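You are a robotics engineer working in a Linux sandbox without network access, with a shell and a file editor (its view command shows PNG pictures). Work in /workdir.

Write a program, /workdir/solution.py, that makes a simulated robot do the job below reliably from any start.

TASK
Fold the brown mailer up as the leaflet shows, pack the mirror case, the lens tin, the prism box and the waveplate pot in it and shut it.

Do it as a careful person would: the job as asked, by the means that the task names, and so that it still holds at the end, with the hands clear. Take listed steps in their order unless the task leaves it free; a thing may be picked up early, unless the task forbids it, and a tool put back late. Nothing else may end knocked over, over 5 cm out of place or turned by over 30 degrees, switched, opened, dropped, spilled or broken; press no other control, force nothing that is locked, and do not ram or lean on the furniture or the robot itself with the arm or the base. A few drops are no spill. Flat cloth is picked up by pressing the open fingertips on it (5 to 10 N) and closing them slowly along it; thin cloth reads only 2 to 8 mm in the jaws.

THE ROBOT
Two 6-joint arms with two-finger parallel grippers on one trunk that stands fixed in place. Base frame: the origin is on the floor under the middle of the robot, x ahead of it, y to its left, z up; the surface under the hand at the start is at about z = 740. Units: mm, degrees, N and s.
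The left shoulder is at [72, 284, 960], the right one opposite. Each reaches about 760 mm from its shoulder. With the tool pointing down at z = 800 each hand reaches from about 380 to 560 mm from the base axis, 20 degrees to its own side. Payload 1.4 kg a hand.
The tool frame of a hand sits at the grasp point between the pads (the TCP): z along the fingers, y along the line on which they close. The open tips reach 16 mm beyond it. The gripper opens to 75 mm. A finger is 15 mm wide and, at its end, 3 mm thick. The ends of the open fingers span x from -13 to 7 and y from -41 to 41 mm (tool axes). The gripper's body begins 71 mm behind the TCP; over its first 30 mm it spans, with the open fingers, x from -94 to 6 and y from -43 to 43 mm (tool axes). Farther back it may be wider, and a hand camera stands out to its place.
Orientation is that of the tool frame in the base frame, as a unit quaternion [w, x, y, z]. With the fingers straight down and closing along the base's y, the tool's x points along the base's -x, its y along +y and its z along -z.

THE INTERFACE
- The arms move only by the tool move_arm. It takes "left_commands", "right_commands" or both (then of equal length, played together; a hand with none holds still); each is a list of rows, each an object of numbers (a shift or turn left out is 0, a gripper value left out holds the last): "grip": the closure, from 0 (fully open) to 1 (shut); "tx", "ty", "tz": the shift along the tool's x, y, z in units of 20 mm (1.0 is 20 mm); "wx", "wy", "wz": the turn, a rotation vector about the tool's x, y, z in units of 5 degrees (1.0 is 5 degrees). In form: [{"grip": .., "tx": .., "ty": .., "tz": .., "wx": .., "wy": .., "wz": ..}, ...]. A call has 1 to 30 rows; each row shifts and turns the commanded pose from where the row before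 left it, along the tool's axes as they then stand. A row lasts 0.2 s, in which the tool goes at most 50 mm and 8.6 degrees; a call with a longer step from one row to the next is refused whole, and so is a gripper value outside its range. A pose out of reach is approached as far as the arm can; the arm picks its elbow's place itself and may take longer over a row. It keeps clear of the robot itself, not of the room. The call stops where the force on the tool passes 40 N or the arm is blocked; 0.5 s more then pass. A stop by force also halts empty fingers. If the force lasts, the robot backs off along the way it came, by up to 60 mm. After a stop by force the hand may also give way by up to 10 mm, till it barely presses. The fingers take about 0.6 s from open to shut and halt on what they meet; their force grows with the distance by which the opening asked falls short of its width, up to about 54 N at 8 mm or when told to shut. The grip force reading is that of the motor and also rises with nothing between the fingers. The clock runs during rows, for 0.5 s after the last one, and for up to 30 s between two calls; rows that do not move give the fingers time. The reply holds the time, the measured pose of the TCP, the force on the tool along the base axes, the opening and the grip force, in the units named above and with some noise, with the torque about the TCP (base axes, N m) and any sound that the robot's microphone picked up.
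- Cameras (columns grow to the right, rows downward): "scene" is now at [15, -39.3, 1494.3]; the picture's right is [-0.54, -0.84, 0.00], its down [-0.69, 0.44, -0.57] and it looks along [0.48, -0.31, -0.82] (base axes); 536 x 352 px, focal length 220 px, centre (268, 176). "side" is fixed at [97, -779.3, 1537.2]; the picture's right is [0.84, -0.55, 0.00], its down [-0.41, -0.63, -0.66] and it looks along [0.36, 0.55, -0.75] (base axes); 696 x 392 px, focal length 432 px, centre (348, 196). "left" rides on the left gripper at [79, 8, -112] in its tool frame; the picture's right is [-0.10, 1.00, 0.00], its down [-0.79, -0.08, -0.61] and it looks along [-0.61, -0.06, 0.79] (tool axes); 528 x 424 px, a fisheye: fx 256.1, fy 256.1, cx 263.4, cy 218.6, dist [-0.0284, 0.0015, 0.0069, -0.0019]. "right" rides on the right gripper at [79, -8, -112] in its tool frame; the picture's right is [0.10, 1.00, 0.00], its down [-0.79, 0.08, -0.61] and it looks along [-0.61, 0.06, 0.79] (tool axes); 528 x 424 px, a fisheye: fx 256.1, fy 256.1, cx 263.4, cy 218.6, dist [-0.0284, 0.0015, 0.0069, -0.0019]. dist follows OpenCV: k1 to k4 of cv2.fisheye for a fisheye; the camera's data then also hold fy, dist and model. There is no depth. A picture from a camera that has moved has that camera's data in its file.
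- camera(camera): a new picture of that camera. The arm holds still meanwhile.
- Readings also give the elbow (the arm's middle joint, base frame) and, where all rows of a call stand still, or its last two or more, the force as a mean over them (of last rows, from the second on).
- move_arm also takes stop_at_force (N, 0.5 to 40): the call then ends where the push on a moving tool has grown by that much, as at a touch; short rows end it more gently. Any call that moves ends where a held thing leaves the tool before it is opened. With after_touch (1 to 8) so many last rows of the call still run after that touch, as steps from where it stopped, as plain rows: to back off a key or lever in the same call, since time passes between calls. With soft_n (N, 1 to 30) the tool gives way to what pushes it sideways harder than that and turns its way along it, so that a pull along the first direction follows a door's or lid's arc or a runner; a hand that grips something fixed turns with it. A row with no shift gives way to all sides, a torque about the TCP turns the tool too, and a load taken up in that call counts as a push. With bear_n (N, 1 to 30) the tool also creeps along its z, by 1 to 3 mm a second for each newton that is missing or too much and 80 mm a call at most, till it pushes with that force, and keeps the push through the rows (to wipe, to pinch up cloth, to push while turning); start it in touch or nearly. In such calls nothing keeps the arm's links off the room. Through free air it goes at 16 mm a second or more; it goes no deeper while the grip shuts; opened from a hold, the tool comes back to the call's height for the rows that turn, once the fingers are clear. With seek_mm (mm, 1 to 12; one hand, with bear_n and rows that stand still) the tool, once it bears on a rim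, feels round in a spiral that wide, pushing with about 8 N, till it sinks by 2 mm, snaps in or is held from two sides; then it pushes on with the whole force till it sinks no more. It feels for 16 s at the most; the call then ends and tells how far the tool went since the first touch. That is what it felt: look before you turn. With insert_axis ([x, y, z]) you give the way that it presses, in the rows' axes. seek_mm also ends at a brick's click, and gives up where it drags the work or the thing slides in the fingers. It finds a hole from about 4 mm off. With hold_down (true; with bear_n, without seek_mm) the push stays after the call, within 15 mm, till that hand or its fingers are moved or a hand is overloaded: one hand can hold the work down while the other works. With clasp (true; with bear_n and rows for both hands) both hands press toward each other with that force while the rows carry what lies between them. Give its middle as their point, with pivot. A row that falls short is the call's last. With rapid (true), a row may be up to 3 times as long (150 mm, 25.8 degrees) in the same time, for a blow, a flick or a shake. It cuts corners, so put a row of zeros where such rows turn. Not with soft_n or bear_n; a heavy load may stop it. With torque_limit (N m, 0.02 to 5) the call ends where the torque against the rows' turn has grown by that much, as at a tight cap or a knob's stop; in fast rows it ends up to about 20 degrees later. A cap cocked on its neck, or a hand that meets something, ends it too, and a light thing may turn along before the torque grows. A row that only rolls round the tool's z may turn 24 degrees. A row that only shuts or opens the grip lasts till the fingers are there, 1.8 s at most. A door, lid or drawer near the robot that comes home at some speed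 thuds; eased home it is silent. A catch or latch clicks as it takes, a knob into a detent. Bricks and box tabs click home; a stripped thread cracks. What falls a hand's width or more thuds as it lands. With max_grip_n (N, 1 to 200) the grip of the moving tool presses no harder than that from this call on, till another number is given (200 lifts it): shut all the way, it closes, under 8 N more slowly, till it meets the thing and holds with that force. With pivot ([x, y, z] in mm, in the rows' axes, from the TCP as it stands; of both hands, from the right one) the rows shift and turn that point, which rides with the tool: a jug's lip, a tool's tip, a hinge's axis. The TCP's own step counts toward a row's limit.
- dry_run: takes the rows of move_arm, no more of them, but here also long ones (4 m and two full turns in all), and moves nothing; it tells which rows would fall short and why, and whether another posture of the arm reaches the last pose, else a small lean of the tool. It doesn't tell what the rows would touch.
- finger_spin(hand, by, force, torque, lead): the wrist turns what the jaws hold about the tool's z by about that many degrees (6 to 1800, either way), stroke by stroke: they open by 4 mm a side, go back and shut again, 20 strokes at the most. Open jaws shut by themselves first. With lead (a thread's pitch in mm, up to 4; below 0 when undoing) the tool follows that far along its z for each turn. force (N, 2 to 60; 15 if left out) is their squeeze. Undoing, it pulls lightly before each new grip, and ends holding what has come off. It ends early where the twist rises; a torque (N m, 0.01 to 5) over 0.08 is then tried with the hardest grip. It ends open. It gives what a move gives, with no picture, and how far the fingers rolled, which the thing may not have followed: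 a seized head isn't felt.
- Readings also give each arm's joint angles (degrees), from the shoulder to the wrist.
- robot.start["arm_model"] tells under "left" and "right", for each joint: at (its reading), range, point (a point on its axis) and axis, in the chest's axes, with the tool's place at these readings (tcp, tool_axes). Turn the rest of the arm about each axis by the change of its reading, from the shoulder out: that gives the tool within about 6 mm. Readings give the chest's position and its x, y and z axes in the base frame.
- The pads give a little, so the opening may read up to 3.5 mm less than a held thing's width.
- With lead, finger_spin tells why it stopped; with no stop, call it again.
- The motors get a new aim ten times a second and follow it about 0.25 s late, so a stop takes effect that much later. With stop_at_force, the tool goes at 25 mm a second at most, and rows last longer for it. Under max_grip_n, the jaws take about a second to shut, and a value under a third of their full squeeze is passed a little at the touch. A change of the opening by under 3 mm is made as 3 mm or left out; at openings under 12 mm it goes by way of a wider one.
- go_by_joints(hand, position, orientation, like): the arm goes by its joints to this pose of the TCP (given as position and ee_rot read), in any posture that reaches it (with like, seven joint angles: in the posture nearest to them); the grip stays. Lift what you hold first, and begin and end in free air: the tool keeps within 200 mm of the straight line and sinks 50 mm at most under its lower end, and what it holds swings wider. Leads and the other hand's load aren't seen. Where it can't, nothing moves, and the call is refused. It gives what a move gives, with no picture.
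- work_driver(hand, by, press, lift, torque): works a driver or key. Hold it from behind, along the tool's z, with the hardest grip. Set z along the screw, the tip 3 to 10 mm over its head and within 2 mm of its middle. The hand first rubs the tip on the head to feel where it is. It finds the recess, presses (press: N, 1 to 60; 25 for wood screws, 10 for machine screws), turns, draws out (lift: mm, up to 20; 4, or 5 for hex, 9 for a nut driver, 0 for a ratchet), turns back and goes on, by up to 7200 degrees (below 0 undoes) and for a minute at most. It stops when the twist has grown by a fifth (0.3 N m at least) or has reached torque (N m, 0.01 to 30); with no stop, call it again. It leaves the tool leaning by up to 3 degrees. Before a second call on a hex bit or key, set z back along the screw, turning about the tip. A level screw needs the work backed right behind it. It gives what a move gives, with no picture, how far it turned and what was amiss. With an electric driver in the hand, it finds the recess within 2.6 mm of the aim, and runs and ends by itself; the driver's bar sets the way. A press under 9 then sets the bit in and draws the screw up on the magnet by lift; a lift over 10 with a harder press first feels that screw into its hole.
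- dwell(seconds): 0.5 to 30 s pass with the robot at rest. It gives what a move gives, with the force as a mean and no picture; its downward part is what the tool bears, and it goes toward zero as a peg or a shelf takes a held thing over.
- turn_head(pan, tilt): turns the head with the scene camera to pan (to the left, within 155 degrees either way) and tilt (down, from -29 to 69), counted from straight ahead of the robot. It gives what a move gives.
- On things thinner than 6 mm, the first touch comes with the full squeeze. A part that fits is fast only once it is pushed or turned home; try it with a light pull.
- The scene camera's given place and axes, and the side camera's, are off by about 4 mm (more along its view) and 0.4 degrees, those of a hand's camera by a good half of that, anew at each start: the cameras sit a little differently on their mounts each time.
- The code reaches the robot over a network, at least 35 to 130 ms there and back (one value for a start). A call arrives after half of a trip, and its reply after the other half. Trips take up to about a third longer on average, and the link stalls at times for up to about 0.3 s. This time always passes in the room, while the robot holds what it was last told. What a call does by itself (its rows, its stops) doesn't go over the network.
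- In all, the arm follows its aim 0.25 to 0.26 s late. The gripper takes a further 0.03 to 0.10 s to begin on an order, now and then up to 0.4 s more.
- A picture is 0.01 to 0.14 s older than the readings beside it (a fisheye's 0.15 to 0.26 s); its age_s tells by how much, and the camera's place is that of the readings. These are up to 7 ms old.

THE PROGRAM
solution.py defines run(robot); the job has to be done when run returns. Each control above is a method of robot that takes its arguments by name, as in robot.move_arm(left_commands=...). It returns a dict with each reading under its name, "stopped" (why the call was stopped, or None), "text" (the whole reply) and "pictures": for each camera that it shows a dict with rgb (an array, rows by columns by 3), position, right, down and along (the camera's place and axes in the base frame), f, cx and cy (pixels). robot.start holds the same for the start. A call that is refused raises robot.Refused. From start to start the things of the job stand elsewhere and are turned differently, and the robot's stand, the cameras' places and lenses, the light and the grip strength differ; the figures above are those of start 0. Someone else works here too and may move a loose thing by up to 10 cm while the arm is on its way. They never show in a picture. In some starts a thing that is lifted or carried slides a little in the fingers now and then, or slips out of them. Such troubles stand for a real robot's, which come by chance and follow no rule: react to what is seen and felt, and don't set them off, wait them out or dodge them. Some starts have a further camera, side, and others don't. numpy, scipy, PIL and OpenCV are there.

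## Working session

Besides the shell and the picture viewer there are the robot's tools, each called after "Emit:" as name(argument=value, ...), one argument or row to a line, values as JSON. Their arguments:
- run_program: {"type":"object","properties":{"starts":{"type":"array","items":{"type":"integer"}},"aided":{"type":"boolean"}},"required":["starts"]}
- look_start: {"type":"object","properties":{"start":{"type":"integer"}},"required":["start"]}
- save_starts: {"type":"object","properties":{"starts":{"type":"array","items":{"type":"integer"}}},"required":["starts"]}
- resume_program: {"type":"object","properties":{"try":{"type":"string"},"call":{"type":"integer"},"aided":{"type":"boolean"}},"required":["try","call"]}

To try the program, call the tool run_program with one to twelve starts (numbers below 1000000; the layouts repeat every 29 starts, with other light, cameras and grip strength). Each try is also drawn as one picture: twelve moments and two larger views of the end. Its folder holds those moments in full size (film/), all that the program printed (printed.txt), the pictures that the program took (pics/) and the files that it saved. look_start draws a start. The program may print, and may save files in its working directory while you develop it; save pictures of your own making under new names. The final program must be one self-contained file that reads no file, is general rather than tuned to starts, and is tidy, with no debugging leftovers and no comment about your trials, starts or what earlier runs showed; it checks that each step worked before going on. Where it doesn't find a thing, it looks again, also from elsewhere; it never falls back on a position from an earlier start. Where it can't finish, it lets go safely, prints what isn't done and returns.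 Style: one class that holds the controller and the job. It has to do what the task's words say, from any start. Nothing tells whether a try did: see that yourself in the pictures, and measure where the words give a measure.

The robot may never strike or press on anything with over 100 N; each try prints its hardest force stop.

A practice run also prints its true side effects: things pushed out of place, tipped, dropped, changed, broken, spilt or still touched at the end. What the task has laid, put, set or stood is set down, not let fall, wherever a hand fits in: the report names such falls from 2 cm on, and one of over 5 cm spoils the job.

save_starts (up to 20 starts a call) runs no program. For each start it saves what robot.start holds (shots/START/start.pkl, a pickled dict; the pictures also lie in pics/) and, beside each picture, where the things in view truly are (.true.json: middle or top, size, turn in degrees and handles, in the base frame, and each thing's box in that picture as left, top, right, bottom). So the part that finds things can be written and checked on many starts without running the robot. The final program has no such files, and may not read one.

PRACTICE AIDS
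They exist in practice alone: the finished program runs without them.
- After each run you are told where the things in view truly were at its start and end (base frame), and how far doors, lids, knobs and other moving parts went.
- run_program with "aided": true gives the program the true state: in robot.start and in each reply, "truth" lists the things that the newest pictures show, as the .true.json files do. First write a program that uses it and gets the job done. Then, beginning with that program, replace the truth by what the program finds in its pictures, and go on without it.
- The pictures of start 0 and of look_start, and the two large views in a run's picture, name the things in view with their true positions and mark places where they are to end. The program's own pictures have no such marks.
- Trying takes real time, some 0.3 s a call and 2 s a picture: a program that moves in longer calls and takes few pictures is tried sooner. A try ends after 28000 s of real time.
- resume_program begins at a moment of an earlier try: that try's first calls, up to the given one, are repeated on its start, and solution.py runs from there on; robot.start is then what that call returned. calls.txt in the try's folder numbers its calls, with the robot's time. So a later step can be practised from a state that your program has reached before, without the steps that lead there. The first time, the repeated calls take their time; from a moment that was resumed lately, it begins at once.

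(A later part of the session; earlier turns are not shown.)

View /workdir/tmp/a.png

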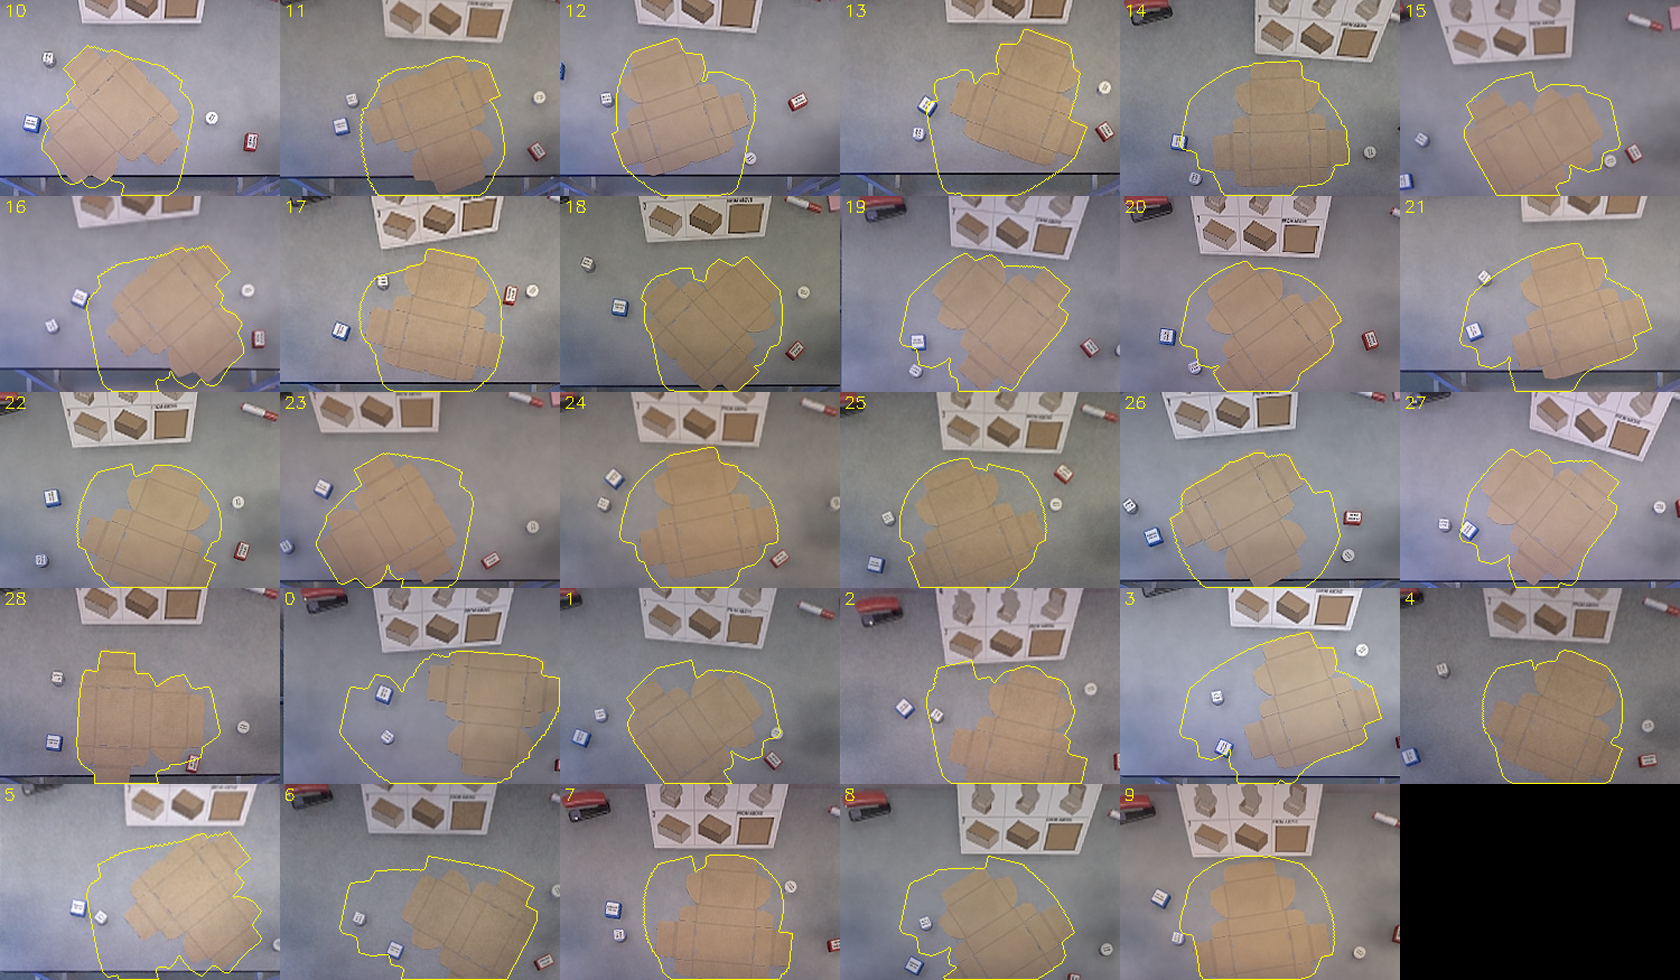

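```bash
cd /workdir && grep -n "reaches(\|can_hold(\|\.grasp(\|spheres(" src/*.py | cut -c1-170; sed -n 92,120p src/e_things.py; sed -n 246,300p src/e_things.py
```

```text
src/b_arm.py:185:    def spheres(self, hand, joints):
src/b_arm.py:205:        spheres = np.array([self.spheres(hand, joints) for joints in postures])
src/b_arm.py:225:            other = self.spheres(OTHER[hand], self.arms[OTHER[hand]].joints)
src/b_arm.py:306:    def reaches(self, hand, waypoint, frame=WORLD):
src/d_see.py:18:            for *point, radius in self.spheres(hand, self.read_joints(hand)):
src/e_things.py:87:            if clear and self.can_hold(hand, place, heading, pitch):
src/e_things.py:91:    def can_hold(self, hand, place, heading, pitch):
src/e_things.py:92:        return all(self.reaches(hand, self.holding(place, heading, pitch, height)) for height in (7, 45, 90))
src/e_things.py:98:            grasp = self.grasp(hand, name, place, pitches)
src/e_things.py:184:                and self.grasp(self.nearer_hand(name), name, place, [SLOTS[name][3]]) is not None)
src/e_things.py:197:            if self.can_hold(hand, place, place[2], pitch) and self.grasp(hand, name, place, pitches):
        return all(self.reaches(hand, self.holding(place, heading, pitch, height)) for height in (7, 45, 90))

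    def pick(self, hand, name, pitches):
        """Looks at a thing from close by and lifts it a little. Tells whether it found a way to take it."""
        width, place, moved = THINGS[name][1], self.things[name], np.inf
        for _ in range(4):
            grasp = self.grasp(hand, name, place, pitches)
            if grasp is None:
                return False
            if moved < 25:
                break
            self.swing({hand: self.holding(place, *grasp, 90, 75)}, WORLD, still=1)
            others = [lie for other, lie in self.things.items() if other != name]
            score, seen = self.match_thing(*self.look(hand), name, place[:2], 30, 1., others)
            self.note(f'see {name} {score:.2f} {seen - place}', thing=(name, seen))
            if score < .48:
                return False
            moved, place = np.hypot(*(seen - place)[:2]), seen
        self.things[name] = place
        self.move({hand: [self.holding(place, *grasp, 40, min(75, width + 24))]}, WORLD)
        self.guide({hand: [self.holding(place, *grasp, 28)]}, (1, 1, 1), WORLD)
        self.move({hand: [self.holding(place, *grasp, 8)]}, WORLD, mm=10, still=1)
        self.note('down', hand, frame=WORLD)
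        if self.tool(hand)[2] @ (0, 0, TIP, 1) > TABLE + 15:
            raise RuntimeError(f'the fingers do not get down beside the {name}')
        self.move({hand: [self.holding(place, *grasp, 8, 0)]}, WORLD, still=3)
        self.carrying = hand, name, np.r_[place[:2], grasp[0]], grasp[1]
        self.bear([self.holding(place, *grasp, 36)], WORLD, mm=15)
        return True
        def placing(x, y, height):
            return aim((x, y, height), lean(90, 0, -pitch))

        self.straighten()
        self.find_things()
        if name in self.things:
            self.locate(lid=2, tuck_flap=3)
            self.make_ready(name)
        if name not in self.things:
            return
        hand, (x, entry, y, pitch) = self.nearer_hand(name), SLOTS[name]
        self.side, beside = 1, SIDE[hand] * 190
        if not self.pick(hand, name, [pitch]):
            raise RuntimeError(f'the {name} cannot be taken')
        end = np.r_[apply(self.mailer, (beside, -25, 0))[:2], yaw_of(self.mailer) + 90]
        self.bear(self.arc(hand, self.carrying[2], end, pitch, 36), WORLD, mm=30)
        self.packed.append(name)
        del self.things[name]
        self.bear([placing(beside, -25, 92), placing(x / 2, -25, 92), placing(x / 2, entry, 45)], mm=25)
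        self.guide({hand: [placing(x, entry, 38)]}, (1, 1, 0), mm=10)
        for nudge in (0, -5, -10, 5):
            self.bear([placing(x, entry + nudge, 38), placing(x, entry + nudge, 16)], mm=6, still=1)
            if self.miss(hand)[2] < 7:
                break
            self.note('blocked', hand)
        self.bear([placing(x, y, 16), placing(x, y, 9)], mm=4, still=1)
        self.note('placed', hand)
        if self.miss(hand)[2] > 30:
            raise RuntimeError(f'the {name} does not get down into the box')
        self.let_go()
        self.leave_box(hand, pitch)
        self.note('packed', thing=(name, apply(self.mailer, (x, y, 0))))

    def look_inside(self, hand='left'):
        """Looks into the open box from above. Gives the places of the packed things that are seen in it."""
        self.side, found = 1, {}
        beside, above = (aim((x, -50, 128), lean(90), width=75) for x in (-190, 0))
        self.swing({hand: beside})
        self.move({hand: [above]}, still=2)
        picture, camera = self.look(hand)
        self.move({hand: [beside]})
        for name in self.packed:
            score, place = self.match_thing(picture, camera, name, self.mailer[:2, 3], 85, 1.5, found.values(),
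                                            inside=True)
            self.note(f'inside {name} {score:.2f}', thing=(name, place))
            if score > .43:
                found[name] = place
        return found

    def take_back(self):
        """Puts a thing that is still in the fingers after a mishap back where it lay."""
        hand, name, place, pitch = self.carrying
        if self.holds():
            if name in self.packed:
                self.leave_box(hand, pitch)
```

```bash
cd /workdir && ls && cmp solution.py old/final_087.py && wc -l solution.py src/*.py && diff -r src old/src_087
```

```text
__pycache__
build.py
dev
mk.sh
old
pics
res.sh
runs
shots
solution.py
src
start0
state
tmp
  1818 solution.py
   297 src/a_head.py
   422 src/b_arm.py
   423 src/c_fold.py
   159 src/d_see.py
   307 src/e_things.py
   249 src/f_job.py
  3675 total
diff -r src/e_things.py old/src_087/e_things.py
148a149,150
>         start = np.r_[apply(self.mailer, MIDDLE)[:2], yaw_of(self.mailer)]
>         end = np.r_[apply(flat(*goal), MIDDLE)[:2], start[2] + wrap(goal[2] - start[2])]
150c152
<         shapes = [apply(frame, blank) for frame in self.way(goal, np.linspace(0, 1, 12))]
---
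>         shapes = [apply(flat(*lie) @ pose(np.negative(MIDDLE)), blank) for lie in np.linspace(start, end, 12)]
diff -r src/f_job.py old/src_087/f_job.py
29,38d28
<     def way(self, goal, shares):
<         """The blank's frames at these shares of its way to a lie. Its corners do not swing out toward the leaflet."""
<         start = np.r_[apply(self.mailer, MIDDLE)[:2], yaw_of(self.mailer)]
<         end = np.r_[apply(flat(*goal), MIDDLE)[:2], start[2] + wrap(goal[2] - start[2])]
<         frames = [flat(*start + share * (end - start)) @ pose(np.negative(MIDDLE)) for share in (0, 1, *shares)]
<         corners = np.concatenate(panel_corners({}))
<         first, last, *farthest = (apply(frame, corners)[:, 0].max() for frame in frames)
<         return [pose((min(0, last + (1 - share) * max(first - last, 0) - x), 0, 0)) @ frame
<                 for share, frame, x in zip(shares, frames[2:], farthest)]
< 
40a31,32
>         start = np.r_[apply(self.mailer, MIDDLE)[:2], yaw_of(self.mailer)]
>         end = np.r_[apply(flat(*goal), MIDDLE)[:2], start[2] + wrap(goal[2] - start[2])]
42c34
<                           if abs(x) < (85 if y > 115 else 230 if abs(y) < 50 else 145)])
---
>                           if abs(x) < (85 if y > 115 else 230 if abs(y) < 50 else 145)]) - MIDDLE
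45,46c37,38
<             frames = self.way(goal, np.linspace(0, share, 6))
<             tracks = np.array([apply(frame, spots) for frame in frames])
---
>             lies = np.linspace(start, start + share * (end - start), 6)
>             tracks = np.array([apply(flat(*lie), spots) for lie in lies])
57c49,50
<                 return {hand: tracks[:, spot] for hand, spot in zip(HANDS, pair)}, frames[-1]
---
>                 frame = flat(*lies[-1]) @ pose(np.negative(MIDDLE))
>                 return {hand: tracks[:, spot] for hand, spot in zip(HANDS, pair)}, frame
```

```bash
cd /workdir && cat src/e_things.py
```

```text
    # ------------------------------------------------------------------ the things

    @staticmethod
    def match_thing(picture, camera, name, middle, reach, step, taken=(), inside=False):
        """The best match for a thing within reach of a middle and away from taken places: score, [x, y, yaw]."""
        low, level = np.subtract(middle, reach + 40), TABLE + inside * CARD + HEIGHT
        image = np.log(blur(top_view(picture, camera, low, [2 * reach + 80] * 2, step, level), .7))
        image -= blur(image, SHADE / step)
        drift = cast(camera, np.array([*middle, level - HEIGHT]), level) - middle
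        length, width, is_round = THINGS[name][:3]
        yaws = np.arange(0, 90 if length == width else 180, 15 if is_round or reach > 150 else 5)
        templates = [thing_template(name, yaw, drift, step, BROWN if inside else 1) for yaw in yaws]
        scores = np.array([cv2.matchTemplate(image, template, cv2.TM_CCOEFF_NORMED) for template in templates])
        low = low + step * (len(templates[0]) - 1) / 2
        x, y = np.meshgrid(*[start + step * np.arange(count) for start, count in zip(low, scores.shape[:0:-1])])
        allowed = (x > 140) & (x < 780)
        for place in taken:
            allowed &= np.hypot(x - place[0], y - place[1]) > 36
        best = np.array(np.unravel_index((scores * allowed).argmax(), scores.shape))
        peak, between = scores[tuple(best)], np.zeros(3)
        for axis, offset in enumerate(np.eye(3, dtype=int)):
            before, after = (scores[tuple((best + sign * offset) % scores.shape)] for sign in (-1, 1))
            between[axis] = np.clip((after - before) / (2 * max(2 * peak - before - after, 1e-6)), -.5, .5)
        yaw, row, column = best + between
        return peak, np.array([low[0] + step * column, low[1] + step * row, yaw * yaws[1]])

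    def match_things(self, picture, camera, names, taken=()):
        """Searches the whole table for these things. Gives the score and the place of each."""
        taken, found = list(taken), {}
        while len(found) < len(names):
            matches = []
            for name in set(names) - set(found):
                for y in (-350, 350):
                    place = self.match_thing(picture, camera, name, np.array([480, y]), 350, 3., taken)[1]
                    matches.append((*self.match_thing(picture, camera, name, place[:2], 8, 1.5, taken), name))
            score, place, name = max(matches, key=lambda match: match[0])
            found[name] = score, place
            taken.append(place)
        return found

    def find_things(self):
        """Looks for things outside the mailer, and seeks those that are neither seen nor packed from other places."""
        found, floor = {}, [(x, y, 0) for x in range(-75, 76, 30) for y in range(-45, 46, 30)]
        inside = list(apply(self.mailer, floor)) if self.angles else []

        def search(picture, camera):
            missing = [name for name in THINGS if name not in found]
            matches = self.match_things(picture, camera, missing, inside + list(found.values()))
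            found.update({name: place for name, (score, place) in matches.items()
                          if score > (.66 if name in self.packed else .55)})
            self.note('things %s' % {name[:4]: round(float(score), 2) for name, (score, place) in matches.items()})
            return all(name in found or name in self.packed for name in THINGS)

        self.home()
        if not search(*self.glance()):
            self.swing({hand: aim((250, -SIDE[hand] * 230, 1000), lean(SIDE[hand] * 20, -15)) for hand in HANDS}, WORLD)
            complete = search(*self.glance())
            self.home()
            for (x, y, z, heading), hand in product(SEARCH_VIEWS, HANDS):
                if not complete:
                    self.swing({hand: aim((x, -SIDE[hand] * y, z), lean(-SIDE[hand] * heading))}, WORLD, still=2)
                    complete = search(*self.look(hand))
                    self.home(hand)
        self.things, self.packed = found, [name for name in self.packed if name not in found]

    @staticmethod
    def holding(place, heading, pitch, height, width=None):
        """The waypoint of a hand round a thing, leant back by a pitch, with its fingertips at a height."""
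        return aim((*place[:2], TABLE + height), turn(z=heading) @ lean(0, -pitch), width=width)

    def grasp(self, hand, name, place, pitches):
        """The best heading and pitch at which a hand takes a thing at a place, or None."""
        length, width, is_round = THINGS[name][:3]
        bearing = self.facing(hand, place)[0]
        turns = np.arange(0, 360, 15 if is_round else 90 if length == width else 180)
        headings = sorted(wrap(turns + (0 if is_round else place[2] - bearing)), key=abs) + bearing
        others = [footprint(other, lie).astype(np.float32) for other, lie in self.things.items() if other != name]
        for pitch, heading in product(pitches, headings):
            ahead, across = polar(heading), polar(heading + 90)
            low_parts = [(place[:2] + along * ahead + side * (width / 2 + 14) * across, 7)
                         for along in (-10, 0, 10) for side in (-1, 1)]
            if not -20 < pitch < 40:
                low_parts.append((place[:2] - 3.5 * pitch * ahead, 45))
            clear = all(cv2.pointPolygonTest(other, spot.tolist(), True) < -room
                        for other in others for spot, room in low_parts)
            if clear and self.can_hold(hand, place, heading, pitch):
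                return heading, pitch
        return None

    def can_hold(self, hand, place, heading, pitch):
        return all(self.reaches(hand, self.holding(place, heading, pitch, height)) for height in (7, 45, 90))

    def pick(self, hand, name, pitches):
        """Looks at a thing from close by and lifts it a little. Tells whether it found a way to take it."""
        width, place, moved = THINGS[name][1], self.things[name], np.inf
        for _ in range(4):
            grasp = self.grasp(hand, name, place, pitches)
            if grasp is None:
                return False
            if moved < 25:
                break
            self.swing({hand: self.holding(place, *grasp, 90, 75)}, WORLD, still=1)
            others = [lie for other, lie in self.things.items() if other != name]
            score, seen = self.match_thing(*self.look(hand), name, place[:2], 30, 1., others)
            self.note(f'see {name} {score:.2f} {seen - place}', thing=(name, seen))
            if score < .48:
                return False
            moved, place = np.hypot(*(seen - place)[:2]), seen
        self.things[name] = place
        self.move({hand: [self.holding(place, *grasp, 40, min(75, width + 24))]}, WORLD)
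        self.guide({hand: [self.holding(place, *grasp, 28)]}, (1, 1, 1), WORLD)
        self.move({hand: [self.holding(place, *grasp, 8)]}, WORLD, mm=10, still=1)
        self.note('down', hand, frame=WORLD)
        if self.tool(hand)[2] @ (0, 0, TIP, 1) > TABLE + 15:
            raise RuntimeError(f'the fingers do not get down beside the {name}')
        self.move({hand: [self.holding(place, *grasp, 8, 0)]}, WORLD, still=3)
        self.carrying = hand, name, np.r_[place[:2], grasp[0]], grasp[1]
        self.bear([self.holding(place, *grasp, 36)], WORLD, mm=15)
        return True

    def holds(self):
        hand, name = self.carrying[:2]
        return abs(self.now[hand + '_width'] - THINGS[name][1] + 1.5) < 5

    def bear(self, path, frame=None, **pace):
        """Carries the thing that is held along waypoints, and checks that it is still there."""
        self.move({self.carrying[0]: path}, frame, **pace)
        if not self.holds():
            raise RuntimeError(f'the {self.carrying[1]} is not in the fingers')

    def let_go(self):
        """Opens the carrying hand a little wider than its thing and lifts it straight up."""
        (hand, name, *_), self.carrying = self.carrying, None
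        here = self.aimed(hand)
        self.move({hand: [aim(apply(here, (0, 0, TIP)), here[:3, :3], width=THINGS[name][1] + 7)]}, WORLD, still=3)
        self.rise(hand, height=40)

    def set_down(self, place):
        """Lowers the thing that is held onto the table at a place [x, y, heading]."""
        hand, _, _, pitch = self.carrying
        self.bear([self.holding(place, place[2], pitch, 14)], WORLD, mm=25)
        self.bear([self.holding(place, place[2], pitch, 6)], WORLD, mm=4, still=1)
        self.let_go()
        self.rise(hand, height=90)

    def crowded(self, goal):
        """The part of the table's map that the mailer and the low hands sweep, on the way to this lie and after."""
        blank = np.concatenate(panel_corners({}))
        shapes = [apply(frame, blank) for frame in self.way(goal, np.linspace(0, 1, 12))]
        shapes.append(apply(flat(*goal), [(x, y, 0) for x in (-110, 110) for y in (-230, 410)]))
        shapes.append(apply(flat(*UPRIGHT), [(x, y, 0) for x in (-350, 350) for y in (-30, 100)]))
        shapes.append(apply(flat(*UPRIGHT), np.c_[260 * polar(np.arange(0, 360, 15)).T, np.zeros(24)]))
        return self.swept_by(shapes)

    def swept_by(self, shapes):
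        mask = np.zeros(self.table.shape, np.uint8)
        for shape in shapes:
            fill(mask, (shape[:, :2] - MAP_LOW) / MAP_STEP)
        return mask > 0

    def bare_table(self):
        """The part of the table's map where a thing can be set down."""
        picture, camera = self.glance()
        light = np.log(blur(top_view(picture, camera, MAP_LOW, MAP_SIZE, MAP_STEP).mean(-1), 1.5))
        blank = grow(self.silhouette(camera, self.mailer, {}, MAP_LOW, light.shape, MAP_STEP) > 0, 20 / MAP_STEP)
        rough = (np.hypot(*np.gradient(light, MAP_STEP)) > .006).astype(np.uint8)
        rough = cv2.morphologyEx(rough, cv2.MORPH_OPEN, np.ones((2, 2), np.uint8))
        rough |= self.hidden(camera, MAP_LOW, light.shape, MAP_STEP)
        for place in self.things.values():
            cv2.circle(rough, ((place[:2] - MAP_LOW) / MAP_STEP).astype(int).tolist(), int(64 / MAP_STEP), 0, -1)
        patches = cv2.connectedComponents((~grow((rough > 0) & ~blank, 40 / MAP_STEP)).astype(np.uint8))[1]
        return patches == np.bincount(patches[blank])[1:].argmax() + 1

    def nearer_hand(self, name):
        return min(HANDS, key=lambda hand: self.facing(hand, self.things[name])[1])

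    def is_ready(self, name, crowded):
        """Whether a thing lies out of the way, where a hand can take it as it is to be packed."""
        place = self.things[name]
        column, row = ((place[:2] - MAP_LOW) / MAP_STEP).astype(int)
        parked = name in self.parked and np.hypot(*(place - self.parked[name])[:2]) < 25
        return ((parked or not grow(crowded, 36 / MAP_STEP)[row, column])
                and self.grasp(self.nearer_hand(name), name, place, [SLOTS[name][3]]) is not None)

    def parking(self, hand, name, pitch, crowded, pitches):
        """The nearest bare place in reach at this pitch where a thing can be taken again at other pitches, or None."""
        spots = MAP_LOW + MAP_STEP * np.argwhere(self.table & ~grow(crowded, 50 / MAP_STEP))[::7, ::-1]
        for other, place in self.things.items():
            spots = spots[(other == name) | (np.hypot(*(spots - place[:2]).T) > 90)]
        bearings, distances = self.facing(hand, spots)
        strain = np.maximum(np.abs(distances - 385 - pitch / 2) - 50, 0)
        costs = np.hypot(*(spots - self.things[name][:2]).T) + 3 * strain
        best = [index for index in np.argsort(costs) if distances[index] < 470 + 6.5 * pitch][:400:5]
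        for twist, index in product((0, 45, -45), best):
            place = np.r_[spots[index], bearings[index] + twist]
            if self.can_hold(hand, place, place[2], pitch) and self.grasp(hand, name, place, pitches):
                return place
        return None

    def arc(self, hand, start, end, pitch, height):
        """Waypoints that carry a thing round an arm's foot, from one place [x, y, heading] to another."""
        foot, ends = self.arms[hand].points[0][:2], []
        for place in (start, end):
            bearing, distance = self.facing(hand, place)
            ends.append((bearing, distance, wrap(place[2] - bearing)))
        path = [self.holding(foot + distance * polar(bearing), bearing + twist, pitch, height)
                for bearing, distance, twist in np.linspace(*ends, 9)[1:]]
        return [self.skirt(hand, waypoint) for waypoint in path[:-1]] + path[-1:]

    def set_aside(self, name, crowded):
        """Moves a thing to where it is out of the way and in easy reach. Tells whether it could take it."""
        if not self.pick(self.nearer_hand(name), name, PITCHES):
            return False
        hand, _, start, pitch = self.carrying
        place = self.parking(hand, name, pitch, crowded, [SLOTS[name][3]])
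        if place is not None:
            self.parked[name] = place
        else:
            covered = self.swept_by([apply(self.mailer, np.concatenate(panel_corners(self.angles)))])
            place = self.parking(hand, name, pitch, covered, PITCHES[:PITCHES.index(pitch) or 1])
        if place is None:
            raise RuntimeError(f'there is no room for the {name}')
        self.bear(self.arc(hand, start, place, pitch, 36), WORLD, mm=25)
        self.set_down(place)
        return True

    def make_ready(self, name):
        """Shifts a thing that has come to lie where it cannot be taken for packing, or else its nearest neighbour."""
        crowded = self.swept_by([apply(self.mailer, [(x, y, 0) for x in (-200, 200) for y in (-150, 150)])])
        place = self.parked[name] = self.things[name]
        if not self.is_ready(name, crowded):
            for other in sorted(self.things, key=lambda other: np.hypot(*(self.things[other] - place)[:2])):
                if self.set_aside(other, crowded):
                    break
            self.find_things()

    def leave_box(self, hand, pitch):
        """Takes a hand out of the open box, forward from under the wings and over its side wall."""
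        self.rise(hand, height=40)
        self.move({hand: [aim((x, -25, 100), lean(90, 0, -pitch))
                          for x in (self.tip(hand)[0], SIDE[hand] * 190)]}, mm=30)

    def put_in(self, name):
        """Takes a thing from the table and sets it down in its place in the box."""
        def placing(x, y, height):
            return aim((x, y, height), lean(90, 0, -pitch))

        self.straighten()
        self.find_things()
        if name in self.things:
            self.locate(lid=2, tuck_flap=3)
            self.make_ready(name)
        if name not in self.things:
            return
        hand, (x, entry, y, pitch) = self.nearer_hand(name), SLOTS[name]
        self.side, beside = 1, SIDE[hand] * 190
        if not self.pick(hand, name, [pitch]):
            raise RuntimeError(f'the {name} cannot be taken')
        end = np.r_[apply(self.mailer, (beside, -25, 0))[:2], yaw_of(self.mailer) + 90]
        self.bear(self.arc(hand, self.carrying[2], end, pitch, 36), WORLD, mm=30)
        self.packed.append(name)
        del self.things[name]
        self.bear([placing(beside, -25, 92), placing(x / 2, -25, 92), placing(x / 2, entry, 45)], mm=25)
        self.guide({hand: [placing(x, entry, 38)]}, (1, 1, 0), mm=10)
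        for nudge in (0, -5, -10, 5):
            self.bear([placing(x, entry + nudge, 38), placing(x, entry + nudge, 16)], mm=6, still=1)
            if self.miss(hand)[2] < 7:
                break
            self.note('blocked', hand)
        self.bear([placing(x, y, 16), placing(x, y, 9)], mm=4, still=1)
        self.note('placed', hand)
        if self.miss(hand)[2] > 30:
            raise RuntimeError(f'the {name} does not get down into the box')
        self.let_go()
        self.leave_box(hand, pitch)
        self.note('packed', thing=(name, apply(self.mailer, (x, y, 0))))

    def look_inside(self, hand='left'):
        """Looks into the open box from above. Gives the places of the packed things that are seen in it."""
        self.side, found = 1, {}
        beside, above = (aim((x, -50, 128), lean(90), width=75) for x in (-190, 0))
        self.swing({hand: beside})
        self.move({hand: [above]}, still=2)
        picture, camera = self.look(hand)
        self.move({hand: [beside]})
        for name in self.packed:
            score, place = self.match_thing(picture, camera, name, self.mailer[:2, 3], 85, 1.5, found.values(),
                                            inside=True)
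            self.note(f'inside {name} {score:.2f}', thing=(name, place))
            if score > .43:
                found[name] = place
        return found

    def take_back(self):
        """Puts a thing that is still in the fingers after a mishap back where it lay."""
        hand, name, place, pitch = self.carrying
        if self.holds():
            if name in self.packed:
                self.leave_box(hand, pitch)
                self.packed.remove(name)
            tool = self.tool(hand)
            here = np.r_[apply(tool, (0, 0, TIP))[:2], yaw_of(tool) + 180]
            self.bear(self.arc(hand, here, place, pitch, 36), WORLD, mm=25)
            self.set_down(place)
        else:
            self.let_go()
```

```bash
cd /workdir && cat src/f_job.py
```

```text
    # ------------------------------------------------------------------ laying the blank out

    def calibrate(self, views):
        """Learns the errors of the arms and of the scene camera from views of the flat blank."""
        self.lies.append([*self.mailer[:2, 3], yaw_of(self.mailer)])
        middle, known = apply(self.mailer, MIDDLE), len(self.views)
        start = self.mailer
        for hand in HANDS:
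            out = -SIDE[hand]
            for x, y, z, heading, ahead, outward in views:
                point = (x, out * y + .5 * middle[1], z)
                heading = out * heading + .5 * np.degrees(np.arctan2(middle[1], 400))
                self.swing({hand: aim(point, lean(heading, ahead, out * outward), width=75)}, WORLD, still=2)
                self.view_blank(hand)
            self.home(hand)
        self.mailer = start
        self.locate()
        stayed = np.abs(self.mailer - start)[:2, 3].max() < 4 and abs(yaw_of(inverse(start) @ self.mailer)) < 1
        worked = stayed and all(sum(view[0] == hand for view in self.views[known:]) > 1 for hand in HANDS)
        if not worked:
            del self.views[known:]
        frame = self.fit_arms()
        if not worked:
            raise RuntimeError('the hand cameras have not seen the blank lie still')
        self.mailer = frame
        self.eye_error += self.fit_mailer(*self.glance(), self.mailer, {}, {'camera': 1}).eye

    def way(self, goal, shares):
        """The blank's frames at these shares of its way to a lie. Its corners do not swing out toward the leaflet."""
        start = np.r_[apply(self.mailer, MIDDLE)[:2], yaw_of(self.mailer)]
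        end = np.r_[apply(flat(*goal), MIDDLE)[:2], start[2] + wrap(goal[2] - start[2])]
        frames = [flat(*start + share * (end - start)) @ pose(np.negative(MIDDLE)) for share in (0, 1, *shares)]
        corners = np.concatenate(panel_corners({}))
        first, last, *farthest = (apply(frame, corners)[:, 0].max() for frame in frames)
        return [pose((min(0, last + (1 - share) * max(first - last, 0) - x), 0, 0)) @ frame
                for share, frame, x in zip(shares, frames[2:], farthest)]

    def stroke(self, goal):
        """Plans as much of the way to a lie as two fingertips can slide the blank: their tracks on the table."""
        spots = np.array([(x, y, CARD + 1) for x in range(-220, 221, 20) for y in range(-110, 301, 20)
                          if abs(x) < (85 if y > 115 else 230 if abs(y) < 50 else 145)])
        apart = np.linalg.norm(spots[:, None] - spots, axis=-1)
        for share in (1, .7, .5, .35, .2):
            frames = self.way(goal, np.linspace(0, share, 6))
            tracks = np.array([apply(frame, spots) for frame in frames])
            strain = {}
            for hand in HANDS:
                distances = self.facing(hand, tracks)[1]
                fits = ((tracks[..., 0] > 305) & (distances > 245) & (distances < 535)).all(0)
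                strain[hand] = np.where(fits, np.maximum(distances.max(0) - 430, 0), np.inf)
            clear = (tracks[:, :, None, 1] - tracks[:, None, :, 1]).min(0) > 180
            merit = np.minimum(apart, 330) - .5 * (strain['left'][:, None] + strain['right'])
            merit[~clear | (apart <= 250)] = -np.inf
            if merit.max() > -np.inf:
                pair = np.unravel_index(merit.argmax(), merit.shape)
                return {hand: tracks[:, spot] for hand, spot in zip(HANDS, pair)}, frames[-1]
        raise RuntimeError('the mailer is out of reach')

    def slide(self, goal, press=6.):
        """Presses two fingertips on the flat blank and slides it toward a lie."""
        def touching(hand, point, height=0., force=(0, 0, 0)):
            bearing, distance = self.facing(hand, point)
            pitch = np.clip((distance - 380) / 5, 0, 30)
            return aim(point + (0, 0, height), turn(z=bearing) @ lean(0, -pitch), force, 0)

        tracks, frame = self.stroke(goal)
        paths = {hand: [touching(hand, point, 0, (.5 * press + .4) * along - (0, 0, press))
                        for point, along in zip(track, unit(np.gradient(track, axis=0)))]
                 for hand, track in tracks.items()}
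        self.swing({hand: touching(hand, track[0], 90) for hand, track in tracks.items()}, WORLD)
        self.move({hand: [touching(hand, track[0], 12)] for hand, track in tracks.items()}, WORLD)
        self.move({hand: [touching(hand, track[0]), touching(hand, track[0], 0, (0, 0, -press)), paths[hand][0]]
                   for hand, track in tracks.items()}, WORLD, mm=5)
        self.move({hand: path[1:-1] for hand, path in paths.items()}, WORLD, mm=12)
        self.guide({hand: path[-1:] for hand, path in paths.items()}, (1, 1, 0), WORLD, mm=12)
        self.move({hand: [touching(hand, track[-1], 0, (0, 0, -press))] for hand, track in tracks.items()}, WORLD)
        self.rise(*HANDS, height=90)
        self.mailer = frame
        self.home()
        self.locate(place=25)

    def find_blank(self):
        """Finds the flat blank, learns from it and chooses to which side its lid is to point."""
        self.survey()
        self.calibrate(FIRST_VIEWS)
        self.first = min(HANDS, key=lambda hand: abs(wrap(SIDEWAYS[hand][2] - yaw_of(self.mailer))))

    def clear_table(self):
        """Sets aside the things that are in the way of the folding or hard to reach."""
        self.find_things()
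        self.table = self.bare_table()
        for attempt in range(8):
            crowded = self.crowded(SIDEWAYS[self.first])
            waiting = [name for name in self.things if not self.is_ready(name, crowded)]
            if waiting:
                self.set_aside(waiting[attempt % len(waiting)], crowded)
                self.find_things()

    def lay_out(self):
        """Slides the blank to the table's middle, with its lid to one side."""
        for _ in range(6):
            if self.lies_at(SIDEWAYS[self.first], 14, 4.5):
                self.calibrate(SECOND_VIEWS)
                return
            self.slide(SIDEWAYS[self.first])

    # ------------------------------------------------------------------ checks

    def blank_is_known(self):
        self.locate(place=25)
        return bool(self.views)

    def table_is_clear(self):
        self.locate(place=25)
        crowded = self.crowded(SIDEWAYS[self.first])
        return len(self.things) == len(THINGS) and all(self.is_ready(name, crowded) for name in self.things)

    def blank_is_laid_out(self):
        self.locate()
        return self.lies_at(SIDEWAYS[self.first], 20, 6)

    def walls_are_loose(self, _):
        self.locate(*[creases(front_wall=front, back_wall=back) for front, back in ((28, 8), (5, 8), (0, 0))],
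                    place=6, front_wall=6, back_wall=2)
        return self.angles['front wall'] > 14

    def back_wall_stands(self, _):
        self.locate(*[creases(back_wall=angle, left_back_ear=-angle / 9, right_back_ear=-angle / 9)
                      for angle in (86, 50, 8)], front_wall=5, back_wall=10, lid=3)
        return self.angles['back wall'] > 78

    def front_wall_stands(self, _):
        self.locate(*[creases(front_wall=angle, left_front_ear=-angle / 9, right_front_ear=-angle / 9)
                      for angle in (87, 55, 20)], front_wall=10, back_wall=5, lid=2)
        return self.angles['front wall'] > 74

    def ears_are_in(self, worker):
        ears = f'{worker} front ear', f'{worker} back ear'
        self.locate(dict.fromkeys(ears, 90), dict.fromkeys(ears, 0), place=6, back_wall=5)
        return self.angles[ears[1]] > 45

    def side_is_raised(self, worker):
        wall = f'{worker} outer wall'
        self.locate({wall: 40}, {wall: 0}, place=6, back_wall=3, **{wall: 8})
        return self.angles[wall] > 26

    def back_wall_is_square(self, _):
        self.locate(creases(back_wall=88), {}, place=4, back_wall=5)
        return self.angles['back wall'] > 85

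    def side_is_locked(self, worker):
        panels = [f'{worker} {name}' for name in ('outer wall', 'wall top', 'inner wall')]
        self.locate(*[dict(zip(panels, angles)) for angles in ((90, 85, 95), (45, 50, 25), (40, 0, 0))], place=6, lid=2)
        if self.angles[panels[0]] < 80:
            self.tabs[worker] = 0
        return self.tabs[worker] > 0

    def wing_is_folded(self, worker):
        wing = f'{worker} wing'
        self.locate(*[{wing: angle} for angle in (96, 55, 5)], lid=4, **{wing: 10})
        return self.angles[wing] > 88

    def flap_is_folded(self, _):
        self.locate(creases(lid=-15, tuck_flap=55), {}, lid=6, tuck_flap=10)
        return self.angles['tuck flap'] > 35

    def is_packed(self, name):
        """A thing that has been taken over the box is packed if it is seen in there, or else nowhere outside."""
        if name not in self.look_inside():
            self.find_things()
        self.home()
        self.locate(lid=3, tuck_flap=3, left_wing=6, right_wing=6)
        return name in self.packed

    def is_shut(self, worker):
        """From the head a lid that is half open looks like a shut one, so a hand looks from the side."""
        outcomes = [creases(lid=lid, tuck_flap=tuck) for lid, tuck in ((90, 90), (75, 97), (47, 67), (-10, 55))]
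        self.locate(*outcomes, lid=4, tuck_flap=5)
        self.assign(worker)
        self.swing({worker: aim((210, 40, 160), lean(90, 45), width=75)}, still=2)
        self.locate(*outcomes, hand=worker, place=4, lid=8, tuck_flap=5)
        self.home(worker)
        return self.angles['lid'] > 86

    # ------------------------------------------------------------------ the job

    def steps(self):
        """The steps in their order: what each is for, its action, its check and what both are given."""
        first, second = self.first, OTHER[self.first]
        return [
            ('find the blank', self.find_blank, self.blank_is_known),
            ('clear the table', self.clear_table, self.table_is_clear),
            ('lay the blank out', self.lay_out, self.blank_is_laid_out),
            ('loosen the walls', self.loosen_walls, self.walls_are_loose, first),
            ('stand the back wall up', self.fold_back_wall, self.back_wall_stands, first),
            ('stand the front wall up', self.fold_front_wall, self.front_wall_stands, first),
            *[(f'fold the {hand} ears in', self.fold_ears, self.ears_are_in, hand) for hand in (first, second)],
            *[(f'raise the {hand} side', self.raise_side, self.side_is_raised, hand) for hand in (second, first)],
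            ('square the back wall', self.square_back_wall, self.back_wall_is_square, first),
            *[(f'roll the {hand} side in', self.roll_side, self.side_is_locked, hand) for hand in (first, second)],
            *[(f'fold the {hand} wing', self.fold_wing, self.wing_is_folded, hand) for hand in (first, second)],
            ('fold the tuck flap', self.fold_tuck, self.flap_is_folded, 'right'),
            *[(f'pack the {name}', self.put_in, self.is_packed, name) for name in SLOTS],
            ('shut the lid', self.shut_lid, self.is_shut, 'left'),
        ]

    def retreat(self):
        """Sets down what is carried, lets go of the mailer, draws the fingers out of it and takes both hands home."""
        with suppress(RuntimeError):
            if self.carrying:
                self.take_back()
        holder, self.holder, self.carrying = self.holder, None, None
        pinning = {hand: self.now[hand + '_width'] < .8 and self.now[hand + '_contact_force'][2] > 12 for hand in HANDS}
        for hand in sorted(HANDS, key=lambda hand: pinning[hand] or hand == holder):
            tool, width = self.aimed(hand), self.now[hand + '_width']
            wider = min(75, width + 30) if width > .8 else 0
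            for back, opening in () if pinning[hand] else ((0, None), (2, wider), (50, wider), (95, wider)):
                with suppress(RuntimeError):
                    self.move({hand: [aim(apply(tool, (0, 0, TIP - back)), tool[:3, :3], width=opening)]}, WORLD,
                              mm=15, still=2)
            with suppress(RuntimeError):
                self.rise(hand, height=120)
        self.home()

    def attempt(self, purpose, action, check, *arguments):
        """Tries a step once, and tells whether it has worked. After a mishap it frees the hands and looks again."""
        try:
            action(*arguments)
            return check(*arguments)
        except RuntimeError as mishap:
            print(f'Trying to {purpose}: {mishap}')
            self.note(f'MISHAP {purpose}: {mishap}')
        self.retreat()
        check(*arguments)
        return False

    def do_job(self):
        for number in range(len(self.steps())):
            step = self.steps()[number]
            try:
                if not any(self.attempt(*step) for _ in range(TRIES)):
                    raise RuntimeError(f'I could not {step[0]}')
            except Exception as trouble:
                with suppress(RuntimeError):
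                    self.retreat()
                print(f'Stopped: {trouble}. Not done:', '; '.join(step[0] for step in self.steps()[number:]))
                return
        print('The mailer is folded, packed and shut.')
```

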